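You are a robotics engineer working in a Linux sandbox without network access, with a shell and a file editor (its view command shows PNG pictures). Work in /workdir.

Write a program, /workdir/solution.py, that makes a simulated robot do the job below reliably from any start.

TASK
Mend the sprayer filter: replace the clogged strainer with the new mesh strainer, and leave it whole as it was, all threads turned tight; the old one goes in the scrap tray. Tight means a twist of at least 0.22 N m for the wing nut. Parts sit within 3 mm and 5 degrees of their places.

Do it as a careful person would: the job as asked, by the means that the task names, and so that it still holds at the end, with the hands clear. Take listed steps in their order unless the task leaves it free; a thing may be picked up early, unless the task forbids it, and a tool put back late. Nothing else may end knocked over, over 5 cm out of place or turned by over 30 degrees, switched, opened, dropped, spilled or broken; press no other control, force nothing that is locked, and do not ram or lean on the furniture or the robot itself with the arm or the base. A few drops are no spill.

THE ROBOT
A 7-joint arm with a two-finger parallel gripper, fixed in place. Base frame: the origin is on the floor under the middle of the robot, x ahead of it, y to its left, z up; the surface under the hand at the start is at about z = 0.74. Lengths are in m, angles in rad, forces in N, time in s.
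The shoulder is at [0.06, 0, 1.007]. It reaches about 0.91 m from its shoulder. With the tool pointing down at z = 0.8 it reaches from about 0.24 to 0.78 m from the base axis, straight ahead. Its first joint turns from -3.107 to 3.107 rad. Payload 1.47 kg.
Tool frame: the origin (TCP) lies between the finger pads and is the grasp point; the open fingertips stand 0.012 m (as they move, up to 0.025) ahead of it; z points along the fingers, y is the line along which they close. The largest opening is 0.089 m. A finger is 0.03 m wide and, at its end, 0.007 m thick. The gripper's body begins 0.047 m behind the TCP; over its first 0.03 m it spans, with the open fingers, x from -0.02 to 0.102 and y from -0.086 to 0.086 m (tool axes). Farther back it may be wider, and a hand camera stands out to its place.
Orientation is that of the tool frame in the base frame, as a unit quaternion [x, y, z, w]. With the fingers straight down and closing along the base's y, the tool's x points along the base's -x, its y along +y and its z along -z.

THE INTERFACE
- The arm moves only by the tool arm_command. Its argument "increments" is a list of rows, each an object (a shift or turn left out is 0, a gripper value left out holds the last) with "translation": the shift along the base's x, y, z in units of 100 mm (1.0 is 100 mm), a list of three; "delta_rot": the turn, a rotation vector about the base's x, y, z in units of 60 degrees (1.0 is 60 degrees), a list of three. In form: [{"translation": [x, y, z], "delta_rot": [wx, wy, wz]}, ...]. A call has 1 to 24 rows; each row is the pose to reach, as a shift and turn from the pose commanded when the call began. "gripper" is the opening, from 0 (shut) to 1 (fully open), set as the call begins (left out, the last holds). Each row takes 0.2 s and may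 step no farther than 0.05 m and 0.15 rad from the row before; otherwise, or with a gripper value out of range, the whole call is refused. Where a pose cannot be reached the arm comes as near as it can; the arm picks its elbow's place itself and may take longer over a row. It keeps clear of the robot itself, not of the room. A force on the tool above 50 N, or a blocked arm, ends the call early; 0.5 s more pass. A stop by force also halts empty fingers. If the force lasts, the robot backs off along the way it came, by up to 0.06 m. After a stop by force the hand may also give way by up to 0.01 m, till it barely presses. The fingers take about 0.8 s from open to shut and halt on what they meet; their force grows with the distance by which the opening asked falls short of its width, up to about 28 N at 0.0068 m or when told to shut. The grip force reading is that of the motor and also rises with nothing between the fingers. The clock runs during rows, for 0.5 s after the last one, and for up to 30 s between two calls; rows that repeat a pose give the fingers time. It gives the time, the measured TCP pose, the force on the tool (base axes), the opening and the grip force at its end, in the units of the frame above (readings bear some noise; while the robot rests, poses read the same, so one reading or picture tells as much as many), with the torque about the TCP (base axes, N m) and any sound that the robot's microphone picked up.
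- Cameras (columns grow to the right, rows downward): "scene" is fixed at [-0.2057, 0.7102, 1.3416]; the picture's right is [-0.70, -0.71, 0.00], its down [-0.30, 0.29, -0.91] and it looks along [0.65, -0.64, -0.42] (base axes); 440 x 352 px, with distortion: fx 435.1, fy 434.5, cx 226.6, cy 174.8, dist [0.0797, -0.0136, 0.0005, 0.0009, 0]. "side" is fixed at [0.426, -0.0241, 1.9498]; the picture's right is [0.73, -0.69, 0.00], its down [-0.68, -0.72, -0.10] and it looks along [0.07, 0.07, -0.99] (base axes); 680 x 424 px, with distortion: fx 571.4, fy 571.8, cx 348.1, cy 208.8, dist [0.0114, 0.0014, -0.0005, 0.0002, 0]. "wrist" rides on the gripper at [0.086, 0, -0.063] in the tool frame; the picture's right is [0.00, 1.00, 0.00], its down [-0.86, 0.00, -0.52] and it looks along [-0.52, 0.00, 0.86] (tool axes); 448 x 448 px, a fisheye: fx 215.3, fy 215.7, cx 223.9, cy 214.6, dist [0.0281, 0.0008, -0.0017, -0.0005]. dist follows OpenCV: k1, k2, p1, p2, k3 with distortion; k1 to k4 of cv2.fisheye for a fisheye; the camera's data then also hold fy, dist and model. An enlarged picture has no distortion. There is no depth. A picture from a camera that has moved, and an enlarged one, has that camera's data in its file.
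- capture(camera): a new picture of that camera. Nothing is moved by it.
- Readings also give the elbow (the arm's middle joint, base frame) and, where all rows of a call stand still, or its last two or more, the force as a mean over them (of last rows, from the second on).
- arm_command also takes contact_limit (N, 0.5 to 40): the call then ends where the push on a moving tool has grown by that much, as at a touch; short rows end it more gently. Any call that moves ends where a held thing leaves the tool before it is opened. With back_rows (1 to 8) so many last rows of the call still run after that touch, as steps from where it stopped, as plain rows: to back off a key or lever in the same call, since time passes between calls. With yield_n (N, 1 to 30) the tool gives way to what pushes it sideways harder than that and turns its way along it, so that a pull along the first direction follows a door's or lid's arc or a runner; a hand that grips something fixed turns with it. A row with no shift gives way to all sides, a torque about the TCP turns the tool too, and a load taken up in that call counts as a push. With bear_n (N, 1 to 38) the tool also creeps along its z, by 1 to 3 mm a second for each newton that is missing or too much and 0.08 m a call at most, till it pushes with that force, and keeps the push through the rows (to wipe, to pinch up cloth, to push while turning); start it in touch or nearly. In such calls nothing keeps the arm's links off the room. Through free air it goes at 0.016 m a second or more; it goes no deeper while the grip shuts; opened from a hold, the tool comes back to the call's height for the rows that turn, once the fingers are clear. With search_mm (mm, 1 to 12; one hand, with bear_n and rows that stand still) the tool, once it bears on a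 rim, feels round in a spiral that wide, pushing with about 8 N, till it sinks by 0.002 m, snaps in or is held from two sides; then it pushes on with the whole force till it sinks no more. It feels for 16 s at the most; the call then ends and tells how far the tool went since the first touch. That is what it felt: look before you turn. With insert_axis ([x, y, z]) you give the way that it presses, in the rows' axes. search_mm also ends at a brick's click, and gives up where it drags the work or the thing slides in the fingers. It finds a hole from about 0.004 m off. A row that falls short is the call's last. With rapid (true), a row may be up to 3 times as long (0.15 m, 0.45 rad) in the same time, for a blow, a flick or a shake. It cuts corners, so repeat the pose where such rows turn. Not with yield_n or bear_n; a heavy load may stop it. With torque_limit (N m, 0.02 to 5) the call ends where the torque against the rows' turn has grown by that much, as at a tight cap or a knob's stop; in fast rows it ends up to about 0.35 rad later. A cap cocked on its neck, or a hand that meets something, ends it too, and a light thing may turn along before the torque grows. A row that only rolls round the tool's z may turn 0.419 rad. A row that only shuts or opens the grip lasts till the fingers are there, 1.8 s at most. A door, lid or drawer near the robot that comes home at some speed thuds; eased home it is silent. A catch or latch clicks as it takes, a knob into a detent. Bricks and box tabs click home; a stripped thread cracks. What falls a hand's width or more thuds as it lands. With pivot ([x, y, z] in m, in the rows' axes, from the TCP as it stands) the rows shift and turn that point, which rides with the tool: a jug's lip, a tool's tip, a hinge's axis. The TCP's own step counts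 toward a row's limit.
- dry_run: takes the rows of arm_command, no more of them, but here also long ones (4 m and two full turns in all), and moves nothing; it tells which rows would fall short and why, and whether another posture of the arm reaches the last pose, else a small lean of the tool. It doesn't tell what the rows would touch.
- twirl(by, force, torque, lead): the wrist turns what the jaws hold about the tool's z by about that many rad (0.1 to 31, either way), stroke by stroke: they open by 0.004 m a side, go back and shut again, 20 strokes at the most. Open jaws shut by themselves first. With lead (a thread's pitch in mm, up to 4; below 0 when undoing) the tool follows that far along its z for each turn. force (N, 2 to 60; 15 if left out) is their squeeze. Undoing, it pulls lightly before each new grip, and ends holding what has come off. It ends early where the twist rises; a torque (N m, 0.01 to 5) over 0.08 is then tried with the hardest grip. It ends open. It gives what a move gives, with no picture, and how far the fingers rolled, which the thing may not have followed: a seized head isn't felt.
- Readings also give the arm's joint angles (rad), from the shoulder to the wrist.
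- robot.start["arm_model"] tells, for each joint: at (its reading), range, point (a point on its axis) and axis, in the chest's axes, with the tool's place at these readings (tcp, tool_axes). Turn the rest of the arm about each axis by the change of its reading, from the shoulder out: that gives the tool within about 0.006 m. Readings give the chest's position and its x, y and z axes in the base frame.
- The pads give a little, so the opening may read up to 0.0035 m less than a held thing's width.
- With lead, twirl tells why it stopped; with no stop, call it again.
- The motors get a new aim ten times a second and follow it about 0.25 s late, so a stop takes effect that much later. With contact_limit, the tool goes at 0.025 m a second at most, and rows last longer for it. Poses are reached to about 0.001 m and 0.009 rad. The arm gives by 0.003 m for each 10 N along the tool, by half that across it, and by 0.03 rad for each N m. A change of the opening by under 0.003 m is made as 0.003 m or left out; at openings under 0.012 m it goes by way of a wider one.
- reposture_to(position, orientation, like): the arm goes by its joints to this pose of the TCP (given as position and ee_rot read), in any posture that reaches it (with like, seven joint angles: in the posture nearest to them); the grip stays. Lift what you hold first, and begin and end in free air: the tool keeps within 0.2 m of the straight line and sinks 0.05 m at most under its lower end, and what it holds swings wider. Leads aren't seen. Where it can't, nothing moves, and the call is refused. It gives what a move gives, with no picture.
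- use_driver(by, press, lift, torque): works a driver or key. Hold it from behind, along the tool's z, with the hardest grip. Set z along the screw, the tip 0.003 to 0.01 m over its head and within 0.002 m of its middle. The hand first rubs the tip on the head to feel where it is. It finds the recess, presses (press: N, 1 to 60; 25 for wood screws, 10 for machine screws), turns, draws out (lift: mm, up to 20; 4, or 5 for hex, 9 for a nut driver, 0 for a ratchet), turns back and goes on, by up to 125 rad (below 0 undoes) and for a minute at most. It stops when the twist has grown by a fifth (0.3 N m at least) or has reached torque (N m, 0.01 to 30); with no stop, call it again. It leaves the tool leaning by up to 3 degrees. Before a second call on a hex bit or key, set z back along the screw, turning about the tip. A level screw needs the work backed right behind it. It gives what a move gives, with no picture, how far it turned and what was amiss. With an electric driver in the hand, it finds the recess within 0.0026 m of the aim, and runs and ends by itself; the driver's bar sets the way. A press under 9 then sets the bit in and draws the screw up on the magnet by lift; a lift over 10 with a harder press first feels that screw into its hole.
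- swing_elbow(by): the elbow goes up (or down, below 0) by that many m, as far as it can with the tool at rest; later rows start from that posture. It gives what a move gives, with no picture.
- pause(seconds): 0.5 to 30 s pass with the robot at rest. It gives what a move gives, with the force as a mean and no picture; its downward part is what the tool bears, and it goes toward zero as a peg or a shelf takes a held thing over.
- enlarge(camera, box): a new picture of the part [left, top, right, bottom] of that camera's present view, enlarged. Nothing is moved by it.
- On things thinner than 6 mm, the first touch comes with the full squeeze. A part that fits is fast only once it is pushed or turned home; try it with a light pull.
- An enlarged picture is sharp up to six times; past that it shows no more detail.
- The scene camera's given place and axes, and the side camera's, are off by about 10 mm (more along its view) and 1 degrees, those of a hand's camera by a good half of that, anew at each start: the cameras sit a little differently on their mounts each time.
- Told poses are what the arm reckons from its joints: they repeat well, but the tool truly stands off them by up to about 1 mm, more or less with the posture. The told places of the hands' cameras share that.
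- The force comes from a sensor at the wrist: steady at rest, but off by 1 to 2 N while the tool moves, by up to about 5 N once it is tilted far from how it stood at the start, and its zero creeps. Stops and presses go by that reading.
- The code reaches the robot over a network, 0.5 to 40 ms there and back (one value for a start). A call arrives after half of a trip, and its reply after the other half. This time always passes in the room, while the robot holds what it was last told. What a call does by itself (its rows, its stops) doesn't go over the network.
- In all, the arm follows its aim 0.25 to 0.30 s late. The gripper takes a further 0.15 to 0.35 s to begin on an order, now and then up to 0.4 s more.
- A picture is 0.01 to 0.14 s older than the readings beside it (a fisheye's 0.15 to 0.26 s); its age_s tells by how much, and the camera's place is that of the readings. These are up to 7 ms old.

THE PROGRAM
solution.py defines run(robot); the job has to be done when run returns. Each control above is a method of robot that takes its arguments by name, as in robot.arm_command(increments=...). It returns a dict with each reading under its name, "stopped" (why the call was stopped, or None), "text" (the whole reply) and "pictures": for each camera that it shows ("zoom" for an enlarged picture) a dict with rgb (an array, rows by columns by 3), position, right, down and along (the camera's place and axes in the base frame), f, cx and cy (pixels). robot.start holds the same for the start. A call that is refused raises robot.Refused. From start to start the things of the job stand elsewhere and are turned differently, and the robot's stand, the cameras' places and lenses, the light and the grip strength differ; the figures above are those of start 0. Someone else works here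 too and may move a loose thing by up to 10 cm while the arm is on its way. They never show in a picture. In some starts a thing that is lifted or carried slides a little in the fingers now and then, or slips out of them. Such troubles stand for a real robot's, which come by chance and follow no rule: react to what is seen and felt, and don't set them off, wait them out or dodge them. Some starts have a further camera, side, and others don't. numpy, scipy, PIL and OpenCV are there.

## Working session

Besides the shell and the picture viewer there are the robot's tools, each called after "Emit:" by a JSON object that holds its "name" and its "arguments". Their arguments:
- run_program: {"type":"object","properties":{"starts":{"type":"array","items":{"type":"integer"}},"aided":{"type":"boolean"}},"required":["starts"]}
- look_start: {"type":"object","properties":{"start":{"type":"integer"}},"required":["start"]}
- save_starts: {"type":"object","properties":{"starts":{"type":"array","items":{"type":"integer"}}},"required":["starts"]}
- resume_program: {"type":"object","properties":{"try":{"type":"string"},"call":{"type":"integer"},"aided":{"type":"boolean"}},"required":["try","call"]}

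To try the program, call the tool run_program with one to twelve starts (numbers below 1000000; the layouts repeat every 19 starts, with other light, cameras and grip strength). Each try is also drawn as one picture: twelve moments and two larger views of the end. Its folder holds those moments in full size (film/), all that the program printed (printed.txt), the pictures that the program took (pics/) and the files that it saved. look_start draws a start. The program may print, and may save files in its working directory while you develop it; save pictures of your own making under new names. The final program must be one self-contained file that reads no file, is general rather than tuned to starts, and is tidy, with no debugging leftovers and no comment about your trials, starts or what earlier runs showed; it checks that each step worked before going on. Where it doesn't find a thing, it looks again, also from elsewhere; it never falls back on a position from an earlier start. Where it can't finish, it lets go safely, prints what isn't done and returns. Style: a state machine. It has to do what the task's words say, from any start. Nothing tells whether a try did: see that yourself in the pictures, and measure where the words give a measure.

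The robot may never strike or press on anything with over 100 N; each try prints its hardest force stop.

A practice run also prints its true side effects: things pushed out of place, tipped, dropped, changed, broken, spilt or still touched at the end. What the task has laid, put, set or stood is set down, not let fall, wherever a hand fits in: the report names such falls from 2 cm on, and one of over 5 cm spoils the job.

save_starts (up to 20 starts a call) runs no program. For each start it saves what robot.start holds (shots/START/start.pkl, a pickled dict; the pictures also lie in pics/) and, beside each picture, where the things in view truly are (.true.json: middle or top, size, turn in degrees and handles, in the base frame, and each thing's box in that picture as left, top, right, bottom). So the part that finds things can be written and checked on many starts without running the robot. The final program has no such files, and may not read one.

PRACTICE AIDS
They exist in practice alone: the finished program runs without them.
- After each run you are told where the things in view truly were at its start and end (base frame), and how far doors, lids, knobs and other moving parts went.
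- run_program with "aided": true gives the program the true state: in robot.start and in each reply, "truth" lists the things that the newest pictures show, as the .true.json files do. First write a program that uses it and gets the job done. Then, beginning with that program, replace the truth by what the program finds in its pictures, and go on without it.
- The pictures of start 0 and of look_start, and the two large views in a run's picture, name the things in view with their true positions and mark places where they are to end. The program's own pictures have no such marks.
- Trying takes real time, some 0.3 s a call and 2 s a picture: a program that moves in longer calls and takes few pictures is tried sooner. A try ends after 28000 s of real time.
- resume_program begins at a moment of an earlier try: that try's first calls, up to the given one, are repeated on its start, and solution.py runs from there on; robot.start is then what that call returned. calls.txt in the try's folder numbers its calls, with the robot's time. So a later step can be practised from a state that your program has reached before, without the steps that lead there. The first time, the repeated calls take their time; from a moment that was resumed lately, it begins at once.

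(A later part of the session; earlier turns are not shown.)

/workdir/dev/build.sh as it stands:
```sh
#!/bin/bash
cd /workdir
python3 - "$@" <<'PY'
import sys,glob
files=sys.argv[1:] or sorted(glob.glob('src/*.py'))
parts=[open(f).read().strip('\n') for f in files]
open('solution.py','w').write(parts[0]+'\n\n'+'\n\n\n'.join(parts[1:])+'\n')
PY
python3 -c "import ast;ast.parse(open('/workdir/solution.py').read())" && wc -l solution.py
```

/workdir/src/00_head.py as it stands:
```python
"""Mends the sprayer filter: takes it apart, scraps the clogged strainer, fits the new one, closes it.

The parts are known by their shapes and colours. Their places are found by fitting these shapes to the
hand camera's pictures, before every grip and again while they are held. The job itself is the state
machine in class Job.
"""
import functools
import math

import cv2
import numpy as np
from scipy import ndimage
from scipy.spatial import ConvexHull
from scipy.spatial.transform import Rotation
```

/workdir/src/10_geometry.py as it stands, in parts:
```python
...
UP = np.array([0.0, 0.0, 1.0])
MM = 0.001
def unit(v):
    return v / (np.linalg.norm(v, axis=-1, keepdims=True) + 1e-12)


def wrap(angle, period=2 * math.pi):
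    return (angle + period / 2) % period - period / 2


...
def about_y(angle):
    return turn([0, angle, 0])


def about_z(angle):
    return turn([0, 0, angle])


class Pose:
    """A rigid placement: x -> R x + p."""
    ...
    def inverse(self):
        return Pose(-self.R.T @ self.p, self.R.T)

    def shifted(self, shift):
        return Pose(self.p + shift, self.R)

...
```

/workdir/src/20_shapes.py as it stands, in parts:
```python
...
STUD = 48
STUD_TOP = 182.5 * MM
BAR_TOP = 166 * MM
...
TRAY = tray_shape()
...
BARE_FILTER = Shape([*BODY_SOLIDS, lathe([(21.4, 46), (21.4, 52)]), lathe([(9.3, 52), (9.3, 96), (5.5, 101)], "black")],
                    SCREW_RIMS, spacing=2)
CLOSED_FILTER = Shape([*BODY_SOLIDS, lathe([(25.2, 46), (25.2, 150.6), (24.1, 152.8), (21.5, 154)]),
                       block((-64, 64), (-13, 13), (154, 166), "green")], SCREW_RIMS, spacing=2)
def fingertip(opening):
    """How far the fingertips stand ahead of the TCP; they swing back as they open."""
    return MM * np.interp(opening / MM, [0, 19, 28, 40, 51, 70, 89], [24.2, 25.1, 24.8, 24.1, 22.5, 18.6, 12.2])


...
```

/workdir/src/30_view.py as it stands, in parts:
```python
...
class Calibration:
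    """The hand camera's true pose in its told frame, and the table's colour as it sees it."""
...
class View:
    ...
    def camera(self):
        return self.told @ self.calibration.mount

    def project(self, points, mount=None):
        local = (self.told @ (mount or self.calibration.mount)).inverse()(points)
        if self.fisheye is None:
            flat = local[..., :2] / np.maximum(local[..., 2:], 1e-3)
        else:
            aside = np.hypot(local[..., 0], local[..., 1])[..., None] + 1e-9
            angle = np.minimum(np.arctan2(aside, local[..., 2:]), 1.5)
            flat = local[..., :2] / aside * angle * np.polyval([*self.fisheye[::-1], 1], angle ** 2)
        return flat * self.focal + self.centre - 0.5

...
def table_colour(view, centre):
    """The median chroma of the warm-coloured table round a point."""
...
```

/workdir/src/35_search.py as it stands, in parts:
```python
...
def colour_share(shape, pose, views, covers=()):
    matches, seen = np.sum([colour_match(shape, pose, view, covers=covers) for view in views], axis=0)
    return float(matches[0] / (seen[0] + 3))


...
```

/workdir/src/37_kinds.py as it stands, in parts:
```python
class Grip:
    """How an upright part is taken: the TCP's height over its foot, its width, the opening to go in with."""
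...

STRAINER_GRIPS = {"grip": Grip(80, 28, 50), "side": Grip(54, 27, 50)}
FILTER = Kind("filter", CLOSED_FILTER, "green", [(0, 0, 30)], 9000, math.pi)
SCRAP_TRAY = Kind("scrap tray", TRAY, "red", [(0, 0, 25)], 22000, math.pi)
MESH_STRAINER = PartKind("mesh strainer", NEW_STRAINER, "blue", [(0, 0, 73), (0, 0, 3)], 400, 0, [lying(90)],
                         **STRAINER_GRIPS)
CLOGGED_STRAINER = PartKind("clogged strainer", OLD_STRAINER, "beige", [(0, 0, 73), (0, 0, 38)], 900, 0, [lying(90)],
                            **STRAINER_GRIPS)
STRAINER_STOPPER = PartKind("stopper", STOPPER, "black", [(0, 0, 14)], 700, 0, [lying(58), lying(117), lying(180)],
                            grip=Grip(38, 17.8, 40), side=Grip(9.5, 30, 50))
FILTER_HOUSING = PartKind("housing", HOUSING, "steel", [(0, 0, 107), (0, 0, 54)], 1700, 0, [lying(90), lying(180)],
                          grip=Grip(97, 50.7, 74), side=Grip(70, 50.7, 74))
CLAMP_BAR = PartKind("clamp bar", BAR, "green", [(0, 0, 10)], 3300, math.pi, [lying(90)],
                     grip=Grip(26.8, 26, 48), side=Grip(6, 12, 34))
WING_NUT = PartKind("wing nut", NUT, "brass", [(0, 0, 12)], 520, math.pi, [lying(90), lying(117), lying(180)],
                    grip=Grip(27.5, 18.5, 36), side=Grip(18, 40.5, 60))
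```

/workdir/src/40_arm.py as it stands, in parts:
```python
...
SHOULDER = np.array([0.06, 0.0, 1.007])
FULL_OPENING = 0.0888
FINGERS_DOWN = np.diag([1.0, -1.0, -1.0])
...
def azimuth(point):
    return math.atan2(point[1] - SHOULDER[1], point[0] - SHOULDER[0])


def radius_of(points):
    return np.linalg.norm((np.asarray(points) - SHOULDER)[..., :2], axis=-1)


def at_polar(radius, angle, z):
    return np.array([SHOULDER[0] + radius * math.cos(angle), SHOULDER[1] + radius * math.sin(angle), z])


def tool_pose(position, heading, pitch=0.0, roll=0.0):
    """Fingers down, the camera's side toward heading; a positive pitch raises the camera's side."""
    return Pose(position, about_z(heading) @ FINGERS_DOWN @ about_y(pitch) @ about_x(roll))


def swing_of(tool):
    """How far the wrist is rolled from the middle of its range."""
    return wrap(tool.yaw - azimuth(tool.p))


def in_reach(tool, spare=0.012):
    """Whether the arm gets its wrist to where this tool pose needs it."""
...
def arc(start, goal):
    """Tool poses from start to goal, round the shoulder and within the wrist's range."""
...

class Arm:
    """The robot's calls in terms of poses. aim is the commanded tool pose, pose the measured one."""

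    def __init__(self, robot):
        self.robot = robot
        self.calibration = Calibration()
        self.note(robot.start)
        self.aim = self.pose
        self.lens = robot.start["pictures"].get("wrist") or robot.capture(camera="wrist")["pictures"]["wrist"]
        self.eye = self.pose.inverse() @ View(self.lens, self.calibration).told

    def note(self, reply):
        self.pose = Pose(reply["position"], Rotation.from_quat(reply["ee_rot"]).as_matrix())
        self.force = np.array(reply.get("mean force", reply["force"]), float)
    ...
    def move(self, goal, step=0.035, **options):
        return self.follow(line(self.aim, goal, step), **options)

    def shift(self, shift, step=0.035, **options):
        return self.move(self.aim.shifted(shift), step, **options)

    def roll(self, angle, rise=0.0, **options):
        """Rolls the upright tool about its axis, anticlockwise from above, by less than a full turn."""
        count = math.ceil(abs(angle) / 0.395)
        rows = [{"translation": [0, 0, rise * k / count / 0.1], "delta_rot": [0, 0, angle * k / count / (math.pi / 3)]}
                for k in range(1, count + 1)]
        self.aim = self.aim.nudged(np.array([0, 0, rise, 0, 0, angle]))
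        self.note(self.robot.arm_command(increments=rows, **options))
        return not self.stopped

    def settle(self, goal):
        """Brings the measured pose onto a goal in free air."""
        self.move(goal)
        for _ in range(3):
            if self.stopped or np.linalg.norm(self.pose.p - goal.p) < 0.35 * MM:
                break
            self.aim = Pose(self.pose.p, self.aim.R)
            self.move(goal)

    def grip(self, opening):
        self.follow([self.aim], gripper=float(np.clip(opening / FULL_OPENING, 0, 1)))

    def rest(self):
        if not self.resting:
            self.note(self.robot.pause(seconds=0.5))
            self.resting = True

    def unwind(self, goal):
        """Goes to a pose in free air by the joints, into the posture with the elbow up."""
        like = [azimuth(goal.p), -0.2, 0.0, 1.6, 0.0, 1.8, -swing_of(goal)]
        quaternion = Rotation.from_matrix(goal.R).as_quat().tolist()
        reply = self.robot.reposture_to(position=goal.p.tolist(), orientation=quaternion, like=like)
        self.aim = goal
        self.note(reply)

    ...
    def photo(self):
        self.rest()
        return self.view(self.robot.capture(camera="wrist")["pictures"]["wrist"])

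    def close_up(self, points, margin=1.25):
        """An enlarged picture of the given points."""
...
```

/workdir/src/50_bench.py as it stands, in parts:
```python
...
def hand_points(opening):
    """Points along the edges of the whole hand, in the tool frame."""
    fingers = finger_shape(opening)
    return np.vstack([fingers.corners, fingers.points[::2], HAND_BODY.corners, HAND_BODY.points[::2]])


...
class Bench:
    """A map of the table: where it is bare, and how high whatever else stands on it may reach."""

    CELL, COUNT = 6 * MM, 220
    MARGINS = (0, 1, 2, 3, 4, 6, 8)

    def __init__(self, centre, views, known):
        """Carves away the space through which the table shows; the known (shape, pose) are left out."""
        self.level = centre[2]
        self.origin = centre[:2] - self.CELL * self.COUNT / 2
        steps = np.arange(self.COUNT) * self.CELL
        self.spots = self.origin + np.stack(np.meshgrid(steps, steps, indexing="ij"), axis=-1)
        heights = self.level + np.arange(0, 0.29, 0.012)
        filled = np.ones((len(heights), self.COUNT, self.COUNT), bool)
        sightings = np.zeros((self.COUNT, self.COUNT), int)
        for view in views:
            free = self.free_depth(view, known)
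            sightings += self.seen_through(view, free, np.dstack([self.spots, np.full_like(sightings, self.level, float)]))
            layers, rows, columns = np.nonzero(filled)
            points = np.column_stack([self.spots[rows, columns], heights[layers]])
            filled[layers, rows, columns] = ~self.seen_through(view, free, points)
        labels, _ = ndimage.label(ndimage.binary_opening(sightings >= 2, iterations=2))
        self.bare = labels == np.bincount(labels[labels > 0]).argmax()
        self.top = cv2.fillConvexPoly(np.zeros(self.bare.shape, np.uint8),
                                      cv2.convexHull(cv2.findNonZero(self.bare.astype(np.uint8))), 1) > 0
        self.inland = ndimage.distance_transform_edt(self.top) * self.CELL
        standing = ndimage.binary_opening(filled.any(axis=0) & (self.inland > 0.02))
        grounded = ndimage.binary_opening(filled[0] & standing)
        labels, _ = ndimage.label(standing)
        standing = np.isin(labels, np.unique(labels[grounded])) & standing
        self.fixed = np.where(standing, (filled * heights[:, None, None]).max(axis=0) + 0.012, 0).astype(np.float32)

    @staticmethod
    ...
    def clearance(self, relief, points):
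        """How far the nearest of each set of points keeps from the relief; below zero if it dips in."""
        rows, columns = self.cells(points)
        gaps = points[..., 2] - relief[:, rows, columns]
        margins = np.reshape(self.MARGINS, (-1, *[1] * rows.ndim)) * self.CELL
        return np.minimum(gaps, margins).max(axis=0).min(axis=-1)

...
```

```bash
cd /workdir && python3 - <<'E'
import re
def sub(f,a,b):
    s=open(f).read(); assert a in s,(f,a); open(f,'w').write(s.replace(a,b,1))
sub('src/00_head.py','import functools\n','import collections\nimport copy\nimport enum\nimport functools\n')
sub('src/30_view.py','''    def project(self, points, mount=None):''','''    def seen_from(self, frame):
        """The same picture with its camera and covers told in another frame."""
        view = copy.copy(self)
        view.told = frame.inverse() @ self.told
        view.covers = [(shape, frame.inverse() @ pose) for shape, pose in self.covers]
        return view

    def reaches(self, point, error):
        """Shrinking search widths (pixels) for edges that may be off by so many metres at a point."""
        widest = max(5.0, error * self.focal[0] / np.linalg.norm(point - self.camera.p))
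        return [round(reach) for reach in np.geomspace(widest, 3, 4)]

    def project(self, points, mount=None):''')
sub('src/37_kinds.py','Grip(80, 28, 50)','Grip(84, 28, 50)')
sub('src/37_kinds.py','Grip(97, 50.7, 74)','Grip(98, 50.7, 74)')
sub('src/50_bench.py','''        standing = ndimage.binary_opening(filled.any(axis=0) & (self.inland > 0.02))
        grounded = ndimage.binary_opening(filled[0] & standing)
        labels, _ = ndimage.label(standing)
        standing = np.isin(labels, np.unique(labels[grounded])) & standing
        self.fixed = np.where(standing, (filled * heights[:, None, None]).max(axis=0) + 0.012, 0).astype(np.float32)
''','''        grounded = ndimage.binary_opening(filled[0] & (self.inland > 0.03))
        beside = ndimage.distance_transform_edt(~grounded) * self.CELL < self.OVERHANG
        standing = ndimage.binary_opening(filled.any(axis=0) & beside)
        tops = (filled * heights[:, None, None]).max(axis=0) + 0.012
        self.fixed = np.where(standing, tops, np.where(self.bare, 0, self.level + 0.01)).astype(np.float32)
''')
sub('src/50_bench.py','''    MARGINS = (0, 1, 2, 3, 4, 6, 8)
''','''    MARGINS = (0, 1, 2, 3, 4, 6, 8)
    OVERHANG = 0.07
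''')
sub('src/40_arm.py','''class Arm:
    """The robot's calls in terms of poses. aim is the commanded tool pose, pose the measured one."""
''','''class Slipped(Exception):
    """The held part has left the fingers."""


class Arm:
    """The robot's calls in terms of poses.

    aim is the commanded tool pose, pose the measured one, and load the width of what is being carried.
    """
''')
sub('src/40_arm.py','''        self.calibration = Calibration()
        self.note(robot.start)''','''        self.calibration = Calibration()
        self.load = None
        self.note(robot.start)''')
sub('src/40_arm.py','''            self.aim = self.pose

    def follow''','''            self.aim = self.pose
        if self.load and (self.width < self.load - 5 * MM or "left" in (self.stopped or "")):
            self.load = None
            raise Slipped

    def follow''')
sub('src/40_arm.py','''    def roll(self, angle, rise=0.0, **options):''','''    def roll(self, angle, rise=0.0, step=0.395, **options):''')
sub('src/40_arm.py','abs(angle) / 0.395','abs(angle) / step')
sub('src/40_arm.py','''            if self.stopped or np.linalg.norm(self.pose.p - goal.p) < 0.35 * MM:
                break
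            self.aim = Pose(self.pose.p, self.aim.R)
''','''            askew = np.linalg.norm(Rotation.from_matrix(self.pose.R @ goal.R.T).as_rotvec()) > 0.006
            if self.stopped or not (askew or np.linalg.norm(self.pose.p - goal.p) > 0.35 * MM):
                break
            self.aim = Pose(self.pose.p, self.pose.R if askew else self.aim.R)
''')
sub('src/40_arm.py','''    def grip(self, opening):
''','''    def grip(self, opening):
        self.load = None
''')
E
cat > src/55_scene.py <<'E'
# ---------------------------------------------------------------- what is where

TABLE = 0.74
CLEAR_OF_STUDS = STUD_TOP + 0.02


class Part:
    """A loose part.

    seat is its place in the filter's frame, mouth the height at which its foot begins to go on there,
    and pose its last known place in the base frame (None while it is carried).
    """

    def __init__(self, kind, seat, mouth, x=0):
        self.kind = kind
        self.seat, self.mouth = Pose([x * MM, 0, seat * MM]), mouth * MM
        self.pose = None
        self.seated = True

    @property
    def upright(self):
        return self.pose.tilt < 0.35

    @property
    def middle(self):
        return self.pose(self.kind.middle)


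class Scene:
    """The places of the filter, the tray and the parts, and the choice of grips and spots among them."""

    def __init__(self):
        self.base = self.tray = self.bench = None
        self.nuts = [Part(WING_NUT, 166, 182.5, x) for x in (-STUD, STUD)]
        self.bar = Part(CLAMP_BAR, 154, 182.5)
        self.housing = Part(FILTER_HOUSING, 46, 54)
        self.stopper = Part(STRAINER_STOPPER, 122, 130)
        self.old, self.new = Part(CLOGGED_STRAINER, 54, 101), Part(MESH_STRAINER, 54, 101)
        self.new.seated = False
        self.stack = [*self.nuts, self.bar, self.housing, self.stopper]
        self.parts = [*self.stack, self.old, self.new]

    @property
    def level(self):
        return self.base.p[2]

    def place_filter(self, base):
        """Takes the filter's pose with its x axis to the right of the way from the shoulder."""
        across = azimuth(base.p) - math.pi / 2
        self.base = Pose(base.p, about_z(across + wrap(base.yaw - across, math.pi)))
        for part in self.parts:
            if part.seated:
                part.pose = self.base @ part.seat

    def things(self, without=None, tray=True):
        """The (shape, pose) of all that has a known place."""
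        things = [(BARE_FILTER, self.base), (TRAY, self.tray if tray else None)]
        things += [(part.kind.shape, part.pose) for part in self.parts if part is not without]
        return [(shape, pose) for shape, pose in things if pose]

    def route(self, start, goal, points):
        return self.bench.route(self.bench.relief(self.things()), start, goal, points)

    def grasp(self, part):
        """The roomiest tool pose for taking a standing part from above."""
        grip = part.kind.grip
        period = math.pi if part.seated else part.kind.period or math.pi / 8
        tools = [part.pose @ Pose(UP * grip.height, about_z(angle) @ FINGERS_DOWN)
                 for angle in np.arange(0, 2 * math.pi - 1e-6, period)]
        relief = self.bench.relief([] if part.seated else self.things(without=part))
        points = hand_points(grip.opening)

        def merit(tool):
            room = self.bench.clearance(relief, tool(points))
            return min(room, 0.024) - 0.002 * abs(swing_of(tool)) + in_reach(tool)

        return max(tools, key=merit)

    def landing(self, part, hold, spots, costs, leans=(0,), tray=True):
        """The best tool pose for standing a held part on one of the spots, or None."""
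        relief = self.bench.relief(self.things(tray=tray))
        points = np.vstack([hand_points(part.kind.grip.opening), hold(part.kind.shape.points[::6])])
        options = []
        for heading in np.arange(12) * math.pi / 6:
            for lean in leans:
                stance = Pose(R=about_z(heading) @ about_y(-lean) @ about_z(-hold.inverse().yaw))
                tool = stance @ hold.inverse()
                room = self.bench.clearance(relief, spots[:, None] + tool(points))
                swings = wrap(heading - np.arctan2(*(spots - SHOULDER).T[1::-1]))
                merits = np.minimum(room, 0.036) - costs - 0.002 * np.abs(swings) - 0.2 * lean
                options += [(merit, tool.shifted(spot)) for merit, spot in zip(merits, spots)]
        options.sort(key=lambda option: -option[0])
        return next((tool for _, tool in options if in_reach(tool) and in_reach(tool.shifted(0.06 * UP), 0)), None)

    def parking(self, part, hold):
        """Where to stand a part on the bare table, near the filter and away from the other parts."""
        bench = self.bench
        spots = bench.spots[::3, ::3][(bench.bare & (bench.inland > 0.05))[::3, ::3]]
        spots = np.column_stack([spots, np.full(len(spots), self.level)])
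        distances = np.linalg.norm(spots - self.base.p, axis=1)
        chosen = (np.abs(radius_of(spots) - 0.47) < 0.17) & (distances < 0.42)
        spots, costs = spots[chosen], 0.04 * distances[chosen]
        for other in self.parts:
            if other.pose and not other.seated:
                gaps = np.linalg.norm((spots - other.middle)[:, :2], axis=1) - part.kind.size / 2
                costs += 0.4 * np.maximum((0.075 if other is self.new else 0.05) - gaps, 0)
        return self.landing(part, hold, spots, costs)

    def scrapping(self, hold):
        """Where to stand the old strainer in the tray: in its middle, or as near to that as the arm reaches."""
        inner = np.array([(x, y, 4) for x in range(-54, 55, 9) for y in range(-32, 33, 8)]) * MM
        costs = 0.2 * np.linalg.norm(inner[:, :2], axis=1)
        return self.landing(self.old, hold, self.tray(inner), costs, (0, 0.06, 0.12, 0.18), tray=False)
E
cat > src/60_job.py <<'E'
# ---------------------------------------------------------------- the job

PITCH = 1.25 * MM
THREAD_TOP = 173.5 * MM
TIGHT = 0.40
SURVEY_VIEWS = [(0.36, 0, 1.2, 2.7), (0.45, 0.6, 1.2, 2.2), (0.58, 0.45, 1.12, 0.9),
                (0.5, 0, 1.2, 0), (0.58, -0.45, 1.12, -0.9), (0.45, -0.6, 1.2, -2.2)]
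CALIBRATION_VIEWS = [(0.04, -0.7), (0.04, 2.3), (-0.04, 3.8), (-0.04, 0.8)]
MOUNT_FREEDOM = [0.006] * 3 + [0.01] * 3

State = enum.Enum("State", "SURVEY CALIBRATE MAP CHOOSE UNSCREW PICK PARK SCRAP FIT RUN_DOWN TIGHTEN "
                           "INSPECT RECOVER GIVE_UP DONE")


class Stuck(Exception):
    """A step cannot be done."""


class Job:
    """The state machine. Each state is the method of its name, and returns the next state."""

    def __init__(self, robot):
        self.arm = Arm(robot)
        self.scene = Scene()
        self.views = []
        self.part = self.errand = self.hold = None
        self.scrapped = self.tight = False
        self.reason = None
        self.tries = collections.Counter()

    def run(self):
        state = State.SURVEY
        while state is not State.DONE:
            try:
                state = getattr(self, state.name.lower())()
            except Slipped:
                state = State.RECOVER
            except (Stuck, self.arm.robot.Refused) as trouble:
                self.reason = str(trouble)
                state = State.DONE if state is State.GIVE_UP else State.GIVE_UP

    def attempt(self, step, limit):
        """Counts a try at a step with the present part."""
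        self.tries[step, self.part] += 1
        if self.tries[step, self.part] > limit:
            raise Stuck(f"could not {step} the {self.part.kind.name}")

    # ---- getting to know the bench

    def survey(self):
        """Finds the filter and takes pictures of the table from all round it."""
        arm = self.arm
        under = np.array([*arm.pose.p[:2], TABLE])
        view = arm.view(arm.lens)
        arm.calibration.wood = table_colour(view, under)
        fit = search(FILTER, [view], TABLE, under, 1.5)
        arm.unwind(tool_pose(at_polar(0.4, azimuth(under), 1.2), azimuth(under)))
        for angle in (0, 0.7, -0.7, 1.4, -1.4):
            if fit is None:
                arm.follow(arc(arm.aim, tool_pose(at_polar(0.4, angle, 1.2), angle + 2.7)))
                fit = search(FILTER, [arm.photo()], TABLE, under, 1.5)
        if fit is None:
            raise Stuck("the filter is nowhere to be seen")
        self.views = self.tour(azimuth(fit.pose.p))
        fit = fit_shape(CLOSED_FILTER, fit.pose, self.views, [0.01, 0.01, 0, 0, 0, 0.03], (12, 8, 5, 3), MOUNT_FREEDOM)
        arm.calibration.mount = fit.mount
        self.scene.place_filter(fit.pose)
        return State.CALIBRATE

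    def tour(self, angle):
        views = []
        for radius, aside, z, swing in SURVEY_VIEWS:
            self.arm.follow(arc(self.arm.aim, tool_pose(at_polar(radius, angle + aside, z), angle + aside + swing)))
            views.append(self.arm.photo())
        return views

    def calibrate(self):
        """Fits the filter's pose and the camera's mount together, and feels the filter's height."""
        arm, scene = self.arm, self.scene
        base = scene.base
        arm.follow(arc(arm.aim, tool_pose(base([0, 0, 0.33]), base.yaw - 0.7)))
        views = []
        for x, heading in CALIBRATION_VIEWS:
            arm.follow(arc(arm.aim, tool_pose(base([x, 0, 0.295]), base.yaw + heading)))
            views.append(arm.close_up(base(CLOSED_FILTER.corners), 1.05))
        freedom = [0.004, 0.004, 0.002, 0, 0, 0.02]
        fit = fit_shape(CLOSED_FILTER, base, views + self.views, freedom, (16, 8, 5, 3), MOUNT_FREEDOM)
        arm.calibration.mount = fit.mount
        arm.follow(arc(arm.aim, tool_pose(fit.pose([0, 0, 0.27]), fit.pose.yaw)))
        level = self.touch(fit.pose(UP * BAR_TOP), fit.pose.yaw) - BAR_TOP
        if abs(level - fit.pose.p[2]) > 6 * MM:
            raise Stuck("the filter's top is not where it shows")
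        freedom[2] = 0
        base = fit.pose.shifted(UP * (level - fit.pose.p[2]))
        fit = fit_shape(CLOSED_FILTER, base, views + self.views, freedom, (6, 4, 3), MOUNT_FREEDOM)
        arm.calibration.mount = fit.mount
        scene.place_filter(fit.pose)
        return State.MAP

    def map(self):
        """Finds the new strainer and the tray, and maps what else stands on the table."""
        scene = self.scene
        fits = [search(kind, self.views, scene.level, scene.base.p, 1.0) for kind in (MESH_STRAINER, SCRAP_TRAY)]
        if not all(fits):
            raise Stuck("the new strainer or the tray is nowhere to be seen")
        scene.new.pose, scene.tray = (fit.pose for fit in fits)
        scene.bench = Bench(scene.base.p, self.views, scene.things())
        return State.CHOOSE

    # ---- choosing the next errand

    def choose(self):
        scene = self.scene
        if not self.scrapped:
            self.part = next((part for part in scene.stack if part.seated), scene.old)
            self.errand = State.SCRAP if self.part is scene.old else State.PARK
            return State.UNSCREW if self.part in scene.nuts else State.PICK
        self.part = next((part for part in [scene.new, *scene.stack[::-1]] if not part.seated), None)
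        if self.part:
            self.errand = State.FIT
            return State.PICK
        return State.INSPECT if self.tight else State.TIGHTEN

    # ---- moves and looks that several states share

    def travel(self, goal, opening=None):
        """Goes to a tool pose over everything on the way."""
        arm = self.arm
        points = hand_points(round(max(arm.width, opening or 0), 3))
        if self.hold:
            points = np.vstack([points, self.hold(self.part.kind.shape.points[::6])])
        options = {} if opening is None else {"gripper": opening / FULL_OPENING}
        for _ in range(2):
            if arm.follow(self.scene.route(arm.aim, goal, points), **options):
                return
        raise Stuck(f"the arm did not get through ({arm.stopped})")

    def touch(self, point, heading, press=0.0):
        """The height at which the shut fingers, coming down from above a point, meet something."""
        arm = self.arm
        arm.grip(0)
        goal = tool_pose(point + UP * fingertip(0), heading)
        arm.move(goal.shifted(0.01 * UP), 0.005, contact_limit=4)
        arm.move(goal.shifted(-0.008 * UP), 0.002, contact_limit=3)
        if press:
            arm.shift(-press * UP, 0.002)
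            arm.shift(press * UP)
            arm.shift(-0.008 * UP, 0.002, contact_limit=3)
        height = arm.pose.p[2] - fingertip(0)
        arm.shift(0.03 * UP)
        return height

    def hover(self, part, grasp):
        """The pose over a grasp from which the fingertips just clear the part."""
        top = part.pose(part.kind.shape.corners)[:, 2].max()
        return grasp.shifted(UP * (top + 0.045 - grasp.p[2]))

    def sight(self, part, loose=False):
        """Takes a close look at a part where it should be; tells whether it is there."""
        kind = part.kind
        view = self.arm.close_up(part.pose(kind.shape.corners), 1.5)
        pose = part.pose
        if part in self.scene.nuts and part.seated:
            turned = [pose @ Pose(R=about_z(angle)) for angle in np.arange(-12, 12) * math.pi / 24]
            pose = max(turned, key=lambda guess: colour_share(kind.shape, guess, [view]))
        fit = refine(kind, pose, [view], view.reaches(part.middle, 3 * MM), loose, self.scene.things(without=part))
        if fit.quality > 0.4:
            part.pose = fit.pose
        return fit.quality > 0.4

    def find(self, part):
        """Looks for a part that is not where it was."""
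        scene = self.scene
        fit = search(part.kind, [self.arm.photo()], scene.level, part.middle, 0.3)
        if fit is None:
            raise Stuck(f"the {part.kind.name} is nowhere to be seen")
        part.pose, part.seated = fit.pose, False

    def check_hold(self):
        """Looks at how the part sits in the fingers."""
        shape = self.part.kind.shape
        view = self.arm.close_up(self.arm.pose(self.hold(shape.corners)), 1.4).seen_from(self.arm.pose)
        pads = self.hold.inverse()([0, 0, 0.018])
        freedom = [0.004, 0.0003, 0.004, 0.005, 0.08, 0.03]
        return fit_shape(shape, self.hold, [view], freedom, view.reaches(UP * 0.02, 3 * MM), pivot=pads)

    def let_go(self, pose, seated):
        """Opens the fingers and lifts them clear of the part, which stays at the pose."""
        part, arm = self.part, self.arm
        arm.grip(part.kind.grip.opening)
        part.pose, part.seated, self.hold = pose, seated, None
        arm.move(self.hover(part, arm.aim), 0.012)

    def set_down(self, goal, level):
        """Stands the held part on a level top from the given tool pose; tells whether it met it there."""
        arm = self.arm
        self.travel(goal.shifted(0.06 * UP))
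        self.check_hold()
        if arm.move(goal.shifted(0.006 * UP), 0.005, contact_limit=4):
            arm.move(goal.shifted(-0.006 * UP), 0.0015, contact_limit=2.5)
        if abs(arm.pose.p[2] - goal.p[2]) > 5 * MM:
            arm.move(goal.shifted(0.06 * UP))
            return False
        pose = arm.pose @ self.hold
        self.let_go(Pose([*pose.p[:2], level], about_z(pose.yaw)), seated=False)
        return True

    # ---- carrying parts

    def pick(self):
        """Takes the part from above and lifts it."""
        arm, scene, part = self.arm, self.scene, self.part
        grip = part.kind.grip
        self.attempt("pick up", 12)
        grasp = scene.grasp(part)
        self.travel(self.hover(part, grasp), grip.opening)
        hold, before = grasp.inverse() @ part.pose, part.pose
        if not self.sight(part):
            self.find(part)
            return State.PICK
        if part.seated:
            part.pose = before
        grasp = part.pose @ hold.inverse()
        arm.settle(self.hover(part, grasp))
        arm.move(grasp, 0.004, contact_limit=5)
        if arm.pose.p[2] < grasp.p[2] + 2.5 * MM:
            missed = grasp.inverse()(arm.pose.p) * [1, 0, 1]
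            arm.grip(0)
            if abs(arm.width - grip.width) < 2.5 * MM:
                self.lift(hold.shifted(-missed))
                return self.errand
            arm.grip(grip.opening)
        arm.move(self.hover(part, arm.aim), 0.012)
        return State.PICK

    def lift(self, hold):
        arm, part = self.arm, self.part
        rise = self.scene.level + CLEAR_OF_STUDS - part.pose.p[2] if part.seated else 0.02
        self.hold, arm.load = hold, arm.width
        part.pose, part.seated = None, False
        arm.shift(rise * UP, 0.01)
        self.check_hold()

    def park(self):
        self.attempt("put aside", 6)
        goal = self.scene.parking(self.part, self.hold)
        if goal is None:
            raise Stuck(f"there is no room for the {self.part.kind.name}")
        return State.CHOOSE if self.set_down(goal, self.scene.level) else State.PARK

    def scrap(self):
        scene = self.scene
        self.attempt("scrap", 6)
        goal = scene.scrapping(self.hold)
        if goal is None:
            raise Stuck("the tray is out of reach")
        self.scrapped = self.set_down(goal, scene.level + 4 * MM)
        return State.CHOOSE if self.scrapped else State.SCRAP

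    def fit(self):
        """Puts the held part on the filter, and feels that it is home."""
        arm, scene, part = self.arm, self.scene, self.part
        self.attempt("fit", 6)
        seat = scene.base @ part.seat
        heading = scene.base.yaw + (math.pi if part in scene.nuts else 0)
        seat = seat @ Pose(R=about_z(heading - (seat @ self.hold.inverse()).yaw))
        if part in scene.nuts:
            seat = seat.shifted(UP * (THREAD_TOP - part.seat.p[2]))
        goal = seat @ self.hold.inverse()
        foot = seat.p[2] - scene.level
        self.travel(goal.shifted(UP * (CLEAR_OF_STUDS - foot)))
        self.check_hold()
        mouth = goal.shifted(UP * (part.mouth + 4 * MM - foot))
        arm.settle(goal.shifted(UP * (CLEAR_OF_STUDS - 0.012 - foot)))
        if arm.move(mouth, 0.005, contact_limit=5):
            arm.settle(mouth)
        if not self.insert(goal):
            raise Stuck(f"the {part.kind.name} does not go on")
        if part in scene.nuts:
            return State.RUN_DOWN
        self.let_go(seat, seated=True)
        top = seat(UP * part.kind.height)
        if self.touch(top, heading) > top[2] + 1.5 * MM:
            raise Stuck(f"the {part.kind.name} is not home")
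        return State.CHOOSE

    def insert(self, goal):
        """Lowers the held part onto its seat; where it catches, goes the way that it is pushed."""
        arm = self.arm
        arm.rest()
        free, aside = arm.force, np.zeros(3)
        for count in range(12):
            arm.move(goal.shifted(aside - 4 * MM * UP), 0.002, contact_limit=3)
            if arm.pose.p[2] < goal.p[2] + 1.5 * MM:
                return True
            height = arm.pose.p[2]
            arm.shift(-2.5 * MM * UP)
            arm.rest()
            push = (arm.force - free) * [1, 1, 0]
            if arm.pose.p[2] < height - 1.5 * MM:
                aside += push / 6000
                continue
            spiral = about_z(2.4 * count) @ [0.7 * MM * math.sqrt(count + 1), 0, 0]
            aside = aside + 0.7 * MM * unit(push) if np.linalg.norm(push) > 1 else spiral
            arm.move(Pose([*arm.aim.p[:2], height + 2 * MM], arm.aim.R))
            arm.settle(Pose([*(goal.p + aside)[:2], height + 2 * MM], goal.R))
        return False

    # ---- the wing nuts

    def nut_grasp(self, nut, way):
        """The tool pose along a nut's wings that leaves the wrist room to turn it that way (1 undoes)."""
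        stud = self.scene.base(nut.seat.p)
        swing = wrap(way * (nut.pose.yaw - azimuth(stud)) + math.pi / 2 - 0.45, math.pi) - math.pi / 2 + 0.45
        return tool_pose([*stud[:2], nut.pose.p[2] + WING_NUT.grip.height], azimuth(stud) + way * swing)

    def reach_nut(self, nut, way):
        """Looks at a nut on its stud and brings the open fingers round it."""
        arm = self.arm
        self.travel(self.hover(nut, self.nut_grasp(nut, way)), 0.05)
        if not self.sight(nut, loose=True):
            raise Stuck("a wing nut does not show on its stud")
        grasp = self.nut_grasp(nut, way)
        arm.follow(arc(arm.aim, self.hover(nut, grasp)))
        arm.move(grasp, 0.004, contact_limit=5)

    def grip_nut(self, nut, way):
        """Rolls the open fingers back along the nut's wings and shuts them."""
        arm = self.arm
        grasp = self.nut_grasp(nut, way)
        angle = swing_of(grasp) - swing_of(arm.aim)
        if abs(angle) > 0.05:
            arm.roll(angle)
        arm.settle(grasp)
        arm.grip(0)
        if abs(arm.width - WING_NUT.grip.width) > 3 * MM:
            raise Stuck("a wing nut is not between the fingers")

    def turn_nut(self, nut, angle, **options):
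        """Turns the gripped nut along its thread, anticlockwise above zero."""
        before = swing_of(self.arm.pose)
        done = self.arm.roll(angle, angle * PITCH / (2 * math.pi), **options)
        turned = swing_of(self.arm.pose) - before
        nut.pose = Pose(nut.pose.p + UP * turned * PITCH / (2 * math.pi), about_z(self.arm.pose.yaw))
        return done

    def comes_off(self):
        """Whether the gripped nut follows a light pull."""
        arm = self.arm
        height = arm.pose.p[2]
        arm.shift(4 * MM * UP)
        if arm.pose.p[2] > height + 2.6 * MM:
            return True
        arm.shift(-4 * MM * UP)
        return False

    def unscrew(self):
        """Undoes the nut by half turns till it comes off."""
        arm, nut = self.arm, self.part
        self.attempt("undo", 3)
        for stroke in range(24):
            if stroke < 2:
                self.reach_nut(nut, 1)
            self.grip_nut(nut, 1)
            self.turn_nut(nut, math.pi / 2 - swing_of(arm.aim))
            if nut.pose.p[2] > self.scene.level + THREAD_TOP - 2 * MM and self.comes_off():
                self.lift(Pose(UP * WING_NUT.grip.height, FINGERS_DOWN))
                return State.PARK
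            arm.grip(0.05)
        return State.UNSCREW

    def run_down(self):
        """Screws the nut that was just put on down to a little over its seat."""
        arm, nut = self.arm, self.part
        nut.pose, nut.seated = Pose([*self.scene.base(nut.seat.p)[:2], self.scene.level + THREAD_TOP], about_z(arm.pose.yaw)), True
        self.hold = arm.load = None
        for stroke in range(11):
            if stroke:
                self.grip_nut(nut, -1)
            self.turn_nut(nut, -math.pi / 2 - swing_of(arm.aim), torque_limit=0.25)
            if stroke == 3 and self.comes_off():
                raise Stuck("a wing nut does not take its thread")
            arm.grip(0.05)
        arm.move(self.hover(nut, arm.aim))
        return State.CHOOSE

    def tighten(self):
        """Turns the nuts by turns, so that the bar stays level, till both hold the twist."""
        held = 0
        for nut in self.scene.nuts * 8:
            held = held + 1 if self.tighten_nut(nut) else 0
            if held == 3:
                self.tight = True
                return State.CHOOSE
        raise Stuck("the wing nuts do not get tight")

    def tighten_nut(self, nut):
        """One stroke of half a turn at most; tells whether it ended at the full twist."""
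        arm = self.arm
        self.reach_nut(nut, -1)
        arm.rest()
        idle = arm.torque[2]
        self.grip_nut(nut, -1)
        end = max(swing_of(arm.aim) - math.pi, -2.6)
        twist = 0.0
        while twist < TIGHT and swing_of(arm.aim) > end + 0.05:
            if twist < 0.08:
                self.turn_nut(nut, end - swing_of(arm.aim), step=0.14, torque_limit=0.1)
            else:
                self.turn_nut(nut, -0.12 if twist < 0.28 else -0.06)
            twist = arm.torque[2] - idle
        arm.grip(0.05)
        arm.move(self.hover(nut, arm.aim))
        return twist >= TIGHT

    # ---- the ends

    def inspect(self):
        self.arm.shift(0.1 * UP)
        print("The filter is mended.")
        return State.DONE

    def recover(self):
        raise Stuck(f"the {self.part.kind.name} slipped")

    def give_up(self):
        print(f"Not done: {self.reason}.")
        self.arm.photo()
        return State.DONE


def run(robot):
    Job(robot).run()
E
cat > dev/log.py <<'E'
np.set_printoptions(precision=2,suppress=True,linewidth=200)
def _P(P):
    return "(%.1f %.1f %.1f y%.1f t%.1f)"%(*(P.p*1000),math.degrees(P.yaw),math.degrees(P.tilt if P.tilt<2.6 else math.pi-P.tilt))
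class _Spy:
    def __init__(s,r): s.r=r; s.start=r.start; s.Refused=r.Refused; s.n=0; s.truth=None
    def __getattr__(s,name):
        def f(**kw):
            o=getattr(s.r,name)(**kw); s.n+=1
            if o.get('truth'): s.truth=o['truth']
            if name in('capture','enlarge'): print('   #%d %s'%(s.n,name)); return o
            if 'position' in o:
                P=Pose(o['position'],Rotation.from_quat(o['ee_rot']).as_matrix())
                ex={k:(round(v,3) if isinstance(v,float) else v) for k,v in kw.items() if k not in('increments','position','orientation','like')}
                odd=[k for k in o if k.startswith('out of') or 'sound' in k or 'hear' in k]
                print('   #%d t%.0f %s%s %s'%(s.n,o['t'],name[:5],len(kw.get('increments',[])) or '',_P(P)),'F',np.array(o.get('mean force',o['force'])),'Tz',o['torque'][2],'w%.1f'%(o['grip_width']*1000),ex or '',(o['stopped'] or '')[:70],[(k,o[k]) for k in odd] or '')
            return o
        return f
_fit=fit_shape
def fit_shape(shape,pose,views,freedom,*a,**k):
    f=_fit(shape,pose,views,freedom,*a,**k)
    if shape is CLOSED_FILTER and len(views)>1: print('  FILTER',_P(f.pose),'sup %.2f'%f.support,'mount',f.mount.p*1000,np.degrees(Rotation.from_matrix(f.mount.R).as_rotvec()))
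    return f
_search=search
def search(kind,*a,**k):
    f=_search(kind,*a,**k); print('  SEARCH',kind.name,f and (_P(f.pose),round(f.quality,2))); return f
def _wrap(cls,name,show):
    old=getattr(cls,name)
    def new(self,*a,**k): return show(self,lambda:old(self,*a,**k),*a,**k)
    setattr(cls,name,new)
def _state(n):
    def show(self,go):
        print('STATE',n,self.part.kind.name if self.part else '','#%d'%self.arm.robot.n); return go()
    return show
for _s in State:
    if _s is not State.DONE: _wrap(Job,_s.name.lower(),_state(_s.name))
_refine=refine; _last=[None]
def refine(*a,**k):
    _last[0]=_refine(*a,**k); return _last[0]
def _sight(self,go,part,*a,**k):
    b=part.pose; r=go(); f=_last[0]
    print('  SIGHT',part.kind.name,'seated' if part.seated else 'loose',_P(f.pose),'d(tool)',(f.pose.p-b.p)@self.arm.pose.R*1000,'dyaw %.1f'%math.degrees(wrap(f.pose.yaw-b.yaw,math.pi)),'sup %.2f q %.2f'%(f.support,f.quality),r); return r
_wrap(Job,'sight',_sight)
def _hold(self,go,*a,**k):
    b=self.hold; r=go(); f=r
    print('  HOLD',self.part.kind.name,'d',(f.pose.p-b.p)*1000,'rot',np.degrees(Rotation.from_matrix(f.pose.R@b.R.T).as_rotvec()),'sup %.2f'%f.support); return r
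_wrap(Job,'check_hold',_hold)
def _touch(self,go,point,*a,**k):
    r=go(); print('  TOUCH %.1f'%((r-point[2])*1000)); return r
_wrap(Job,'touch',_touch)
def _map(self,go):
    r=go(); b=self.scene.bench; H=b.relief(self.scene.things())[0]
    im=cv2.applyColorMap(np.clip((H-0.74)/0.3*255,0,255).astype(np.uint8),cv2.COLORMAP_JET); im[H==0]=130
    cv2.imwrite('map.png',cv2.resize(im[::-1,::-1],None,fx=2,fy=2,interpolation=cv2.INTER_NEAREST)); return r
_wrap(Job,'map',_map)
def run(robot):
    Job(_Spy(robot)).run()
    print('.\n'*12)
E
dev/build.sh src/*.py dev/log.py
```

```text
1515 solution.py
```

Emit:
{"name": "run_program", "arguments": {"starts": [0]}}

```text
start 0: the program ran to its end; ended at 634 s after 515 calls; force stops 0; side effects: sf hat is still touched; picture: runs/019_start0/film.png
truly, at the start (base frame, m): mesh strainer middle [0.397, -0.067, 0.778], turned -146.0 degrees; filter housing middle [0.52, 0.07, 0.84], turned -90.0 degrees; clamp bar middle [0.52, 0.07, 0.9], turned -90.0 degrees; wing nut middle [0.52, 0.118, 0.919], turned -90.0 degrees; wing nut middle [0.52, 0.022, 0.919], turned -90.0 degrees; scrap tray top [0.455, 0.379, 0.744], turned -85.0 degrees
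truly, at the end (base frame, m): mesh strainer middle [0.52, 0.071, 0.833], turned 140.0 degrees; strainer stopper middle [0.521, 0.075, 0.881], turned 130.0 degrees; filter housing middle [0.346, 0.256, 0.794], turned -150.0 degrees; clamp bar middle [0.616, 0.256, 0.746], turned -150.0 degrees; wing nut middle [0.653, 0.131, 0.753], turned 169.0 degrees; wing nut middle [0.384, 0.149, 0.753], turned 17.0 degrees; clogged strainer middle [0.454, 0.383, 0.782], turned -150.0 degrees; scrap tray top [0.455, 0.379, 0.744], turned -85.0 degrees; peg block middle [0.401, -0.124, 0.758], turned -56.0 degrees; scrap tray middle [0.455, 0.379, 0.76], turned -85.0 degrees; leaflet middle [0.696, -0.242, 0.873], turned -82.0 degrees
 row 3: the force on the tool changed by as much as was aske 
   #491 t615 arm_c1 (523.3 71.0 904.9 y-90.2 t0.5) F [-1.6 -0.1  3.6] Tz 0.0 w17.7   
   #492 t616 pause (523.3 71.0 904.9 y-90.2 t0.5) F [-1.51 -0.22  3.43] Tz 0.0 w17.7 {'seconds': 0.5}  
   #493 t617 arm_c1 (522.1 71.7 906.9 y-90.1 t0.5) F [-0.3  0.3  0. ] Tz 0.0 w17.7   
   #494 t618 arm_c1 (521.2 71.1 906.6 y-89.7 t0.2) F [-0.4  0.5 -0.2] Tz 0.0 w17.7   
   #495 t618 arm_c1 (522.7 70.8 906.9 y-89.7 t0.3) F [-0.3  0.5  0. ] Tz 0.01 w17.7   
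   #496 t619 arm_c1 (521.9 71.7 906.9 y-90.2 t0.3) F [-0.4  0.5  0. ] Tz 0.01 w17.7   
   #497 t620 arm_c1 (522.7 70.9 908.2 y-90.2 t0.3) F [-0.4  0.6 -0.1] Tz 0.01 w17.7   
   #498 t621 arm_c6 (522.4 70.6 904.8 y-90.2 t0.3) F [-0.6  0.3  0.3] Tz 0.01 w17.7 {'contact_limit': 3} stopped in row 4: the force on the tool changed by as much as was aske 
   #499 t622 arm_c1 (522.8 70.6 904.7 y-90.2 t0.3) F [-1.  -0.1  3.3] Tz 0.01 w17.7   
   #500 t623 pause (522.8 70.6 904.6 y-90.2 t0.3) F [-0.94  0.03  3.34] Tz 0.0 w17.7 {'seconds': 0.5}  
   #501 t624 arm_c1 (521.9 71.4 906.5 y-90.2 t0.3) F [-0.5  0.3 -0.1] Tz 0.01 w17.7   
   #502 t624 arm_c1 (521.5 68.8 906.5 y-89.7 t0.3) F [-0.3  0.5  0. ] Tz 0.0 w17.7   
   #503 t625 arm_c1 (521.5 68.7 906.4 y-89.7 t0.5) F [-0.4  0.4  0. ] Tz 0.01 w17.7   
   #504 t626 arm_c1 (521.9 67.9 907.7 y-90.2 t0.3) F [-0.2  0.4 -0.1] Tz 0.01 w17.7   
   #505 t627 arm_c1 (522.2 68.3 906.4 y-90.2 t0.3) F [-0.3  0.6 -0.1] Tz 0.01 w17.7   
   #506 t628 arm_c6 (522.0 68.5 904.6 y-90.2 t0.4) F [-0.3  0.7  0.2] Tz 0.01 w17.7 {'contact_limit': 3} stopped in row 3: the force on the tool changed by as much as was aske 
   #507 t628 arm_c1 (522.5 68.2 904.5 y-90.2 t0.3) F [-0.6  0.5  3.3] Tz 0.0 w17.7   
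   #508 t630 pause (522.5 68.3 904.5 y-90.2 t0.3) F [-0.52  0.44  3.19] Tz 0.0 w17.7 {'seconds': 0.5}  
   #509 t630 arm_c1 (522.0 69.2 906.5 y-90.2 t0.3) F [-0.2  0.7 -0.1] Tz 0.01 w17.7   
   #510 t631 arm_c1 (521.3 72.4 907.1 y-89.8 t0.3) F [-0.4 -1.   0.9] Tz 0.01 w17.7   
   #511 t632 arm_c1 (521.8 72.4 907.1 y-89.8 t0.1) F [-1.3 -1.9  2.3] Tz 0.01 w17.7   
   #512 t632 arm_c1 (521.8 72.7 907.1 y-89.8 t0.1) F [-1.3 -2.6  2.1] Tz 0.02 w17.7   
   #513 t633 arm_c1 (521.6 72.9 907.1 y-89.8 t0.1) F [-1.1 -3.5  3.8] Tz 0.02 w17.7   
STATE GIVE_UP stopper #513
Not done: the stopper does not go on.
   #514 t634 pause (521.7 72.9 907.2 y-89.8 t0.1) F [-1.29 -3.39  3.74] Tz 0.02 w17.7 {'seconds': 0.5}  
   #515 capture
.
.
.
.
.
.
.
.
.
.
.
.
```

```bash
cd /workdir && grep -v '^   #' runs/019_start0/printed.txt | cut -c1-200 | head -120
```

```text
STATE SURVEY  #0
  SEARCH filter ('(508.9 74.9 740.7 y89.8 t0.0)', 0.8)
  FILTER (520.6 71.1 740.7 y90.2 t0.0) sup 0.81 mount [-3.75  1.07  7.81] [-1.04  0.01  0.12]
STATE CALIBRATE  #19
  FILTER (520.8 70.9 740.6 y-89.9 t0.0) sup 0.81 mount [-4.33  3.41  7.11] [-0.74  0.06  0.09]
  TOUCH -0.7
  FILTER (520.8 70.9 739.9 y-89.9 t0.0) sup 0.81 mount [-4.33  3.05  7.71] [-0.74  0.06  0.09]
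STATE MAP  #39
  SEARCH mesh strainer ('(397.6 -66.1 739.1 y3.1 t0.0)', 0.82)
  SEARCH scrap tray ('(455.2 381.6 738.8 y94.3 t0.0)', 0.78)
STATE CHOOSE  #39
STATE UNSCREW wing nut #39
  SIGHT wing nut seated (521.1 118.2 906.6 y-89.9 t0.2) d(tool) [ 0.74 -0.37 -0.67] dyaw 0.0 sup 0.74 q 0.74 True
  SIGHT wing nut seated (521.3 118.0 907.5 y103.8 t0.3) d(tool) [ 0.24 -0.13 -0.3 ] dyaw -0.6 sup 0.72 q 0.72 True
  HOLD wing nut d [-1.18 -0.23  0.2 ] rot [-0.16  0.    2.81] sup 0.38
STATE PARK wing nut #146
  HOLD wing nut d [ 2.02 -0.94 -1.94] rot [ 0.16  1.01 -1.29] sup 0.36
STATE CHOOSE wing nut #153
STATE UNSCREW wing nut #153
  SIGHT wing nut seated (521.0 22.0 906.8 y-90.0 t0.3) d(tool) [ 0.87 -0.2  -0.87] dyaw -0.0 sup 0.74 q 0.74 True
  SIGHT wing nut seated (521.2 22.2 907.4 y91.9 t0.3) d(tool) [-0.16 -0.16 -0.  ] dyaw -0.6 sup 0.74 q 0.74 True
  HOLD wing nut d [ 0.27 -0.33  0.46] rot [-0.09  0.79  4.35] sup 0.35
STATE PARK wing nut #277
  HOLD wing nut d [ 2.96 -0.59 -1.61] rot [0.21 1.64 0.42] sup 0.32
STATE CHOOSE wing nut #284
STATE PICK clamp bar #284
  SIGHT clamp bar seated (520.6 70.9 894.1 y-89.7 t0.0) d(tool) [ 0.03 -0.16 -0.17] dyaw 0.3 sup 0.88 q 0.88 True
  HOLD clamp bar d [-0.07  0.47 -0.04] rot [-0.01 -0.22 -0.03] sup 0.90
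STATE PARK clamp bar #296
  HOLD clamp bar d [ 0.44 -0.36 -0.09] rot [-0.04 -0.12  0.01] sup 0.88
STATE CHOOSE clamp bar #303
STATE PICK housing #303
  SIGHT housing seated (520.8 70.4 785.3 y-91.4 t0.0) d(tool) [-0.5  -0.    0.63] dyaw -1.5 sup 0.75 q 0.75 True
  HOLD housing d [0.96 0.57 0.81] rot [0.07 2.53 0.46] sup 0.75
STATE PARK housing #315
  HOLD housing d [ 1.02 -0.18  1.  ] rot [0.14 2.5  0.44] sup 0.74
STATE CHOOSE housing #322
STATE PICK stopper #322
  SIGHT stopper seated (520.5 71.3 862.7 y-92.2 t0.0) d(tool) [ 0.39 -0.32 -0.75] dyaw -2.3 sup 0.79 q 0.79 True
  HOLD stopper d [ 1.4   0.59 -0.82] rot [-0.02  0.51 -0.66] sup 0.64
STATE PARK stopper #334
  HOLD stopper d [ 1.33  0.11 -0.38] rot [-0.05  0.95  0.05] sup 0.58
STATE CHOOSE stopper #341
STATE PICK clogged strainer #341
  SIGHT clogged strainer seated (520.1 71.4 794.0 y-87.3 t0.0) d(tool) [ 0.5  -0.72 -0.08] dyaw 2.7 sup 0.87 q 0.87 True
  HOLD clogged strainer d [ 0.07 -0.62 -0.79] rot [ 0.97 -0.66 -0.76] sup 0.72
STATE SCRAP clogged strainer #353
  HOLD clogged strainer d [ 0.47 -1.45 -0.85] rot [ 1.06 -0.71 -0.94] sup 0.79
STATE CHOOSE clogged strainer #360
STATE PICK mesh strainer #360
  SIGHT mesh strainer loose (397.2 -66.5 739.5 y5.9 t0.0) d(tool) [-0.16  0.52 -0.38] dyaw 2.8 sup 0.72 q 0.72 True
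  HOLD mesh strainer d [-0.9   0.04 -0.83] rot [-0.6  -0.69 -0.72] sup 0.81
STATE FIT mesh strainer #372
  HOLD mesh strainer d [-2.23 -0.23 -0.98] rot [-0.56 -0.75 -0.8 ] sup 0.80
  TOUCH 0.2
STATE CHOOSE mesh strainer #394
STATE PICK stopper #394
  SIGHT stopper loose (383.6 59.4 739.9 y-119.8 t0.0) d(tool) [ 0.15  0.21 -0.  ] dyaw -0.0 sup 0.00 q 0.00 False
  SEARCH stopper ('(332.7 130.3 739.9 y1.9 t0.0)', 0.95)
STATE PICK stopper #398
  SIGHT stopper loose (333.8 130.2 740.8 y2.1 t0.0) d(tool) [ 0.97  0.53 -0.82] dyaw 0.3 sup 0.79 q 0.79 True
  HOLD stopper d [ 0.34 -0.46 -0.18] rot [0.03 0.39 0.02] sup 0.68
STATE FIT stopper #410
  HOLD stopper d [-1.4  -1.07 -0.31] rot [0.06 0.29 0.01] sup 0.69
STATE GIVE_UP stopper #513
Not done: the stopper does not go on.
.
.
.
.
.
.
.
.
.
.
.
.
```

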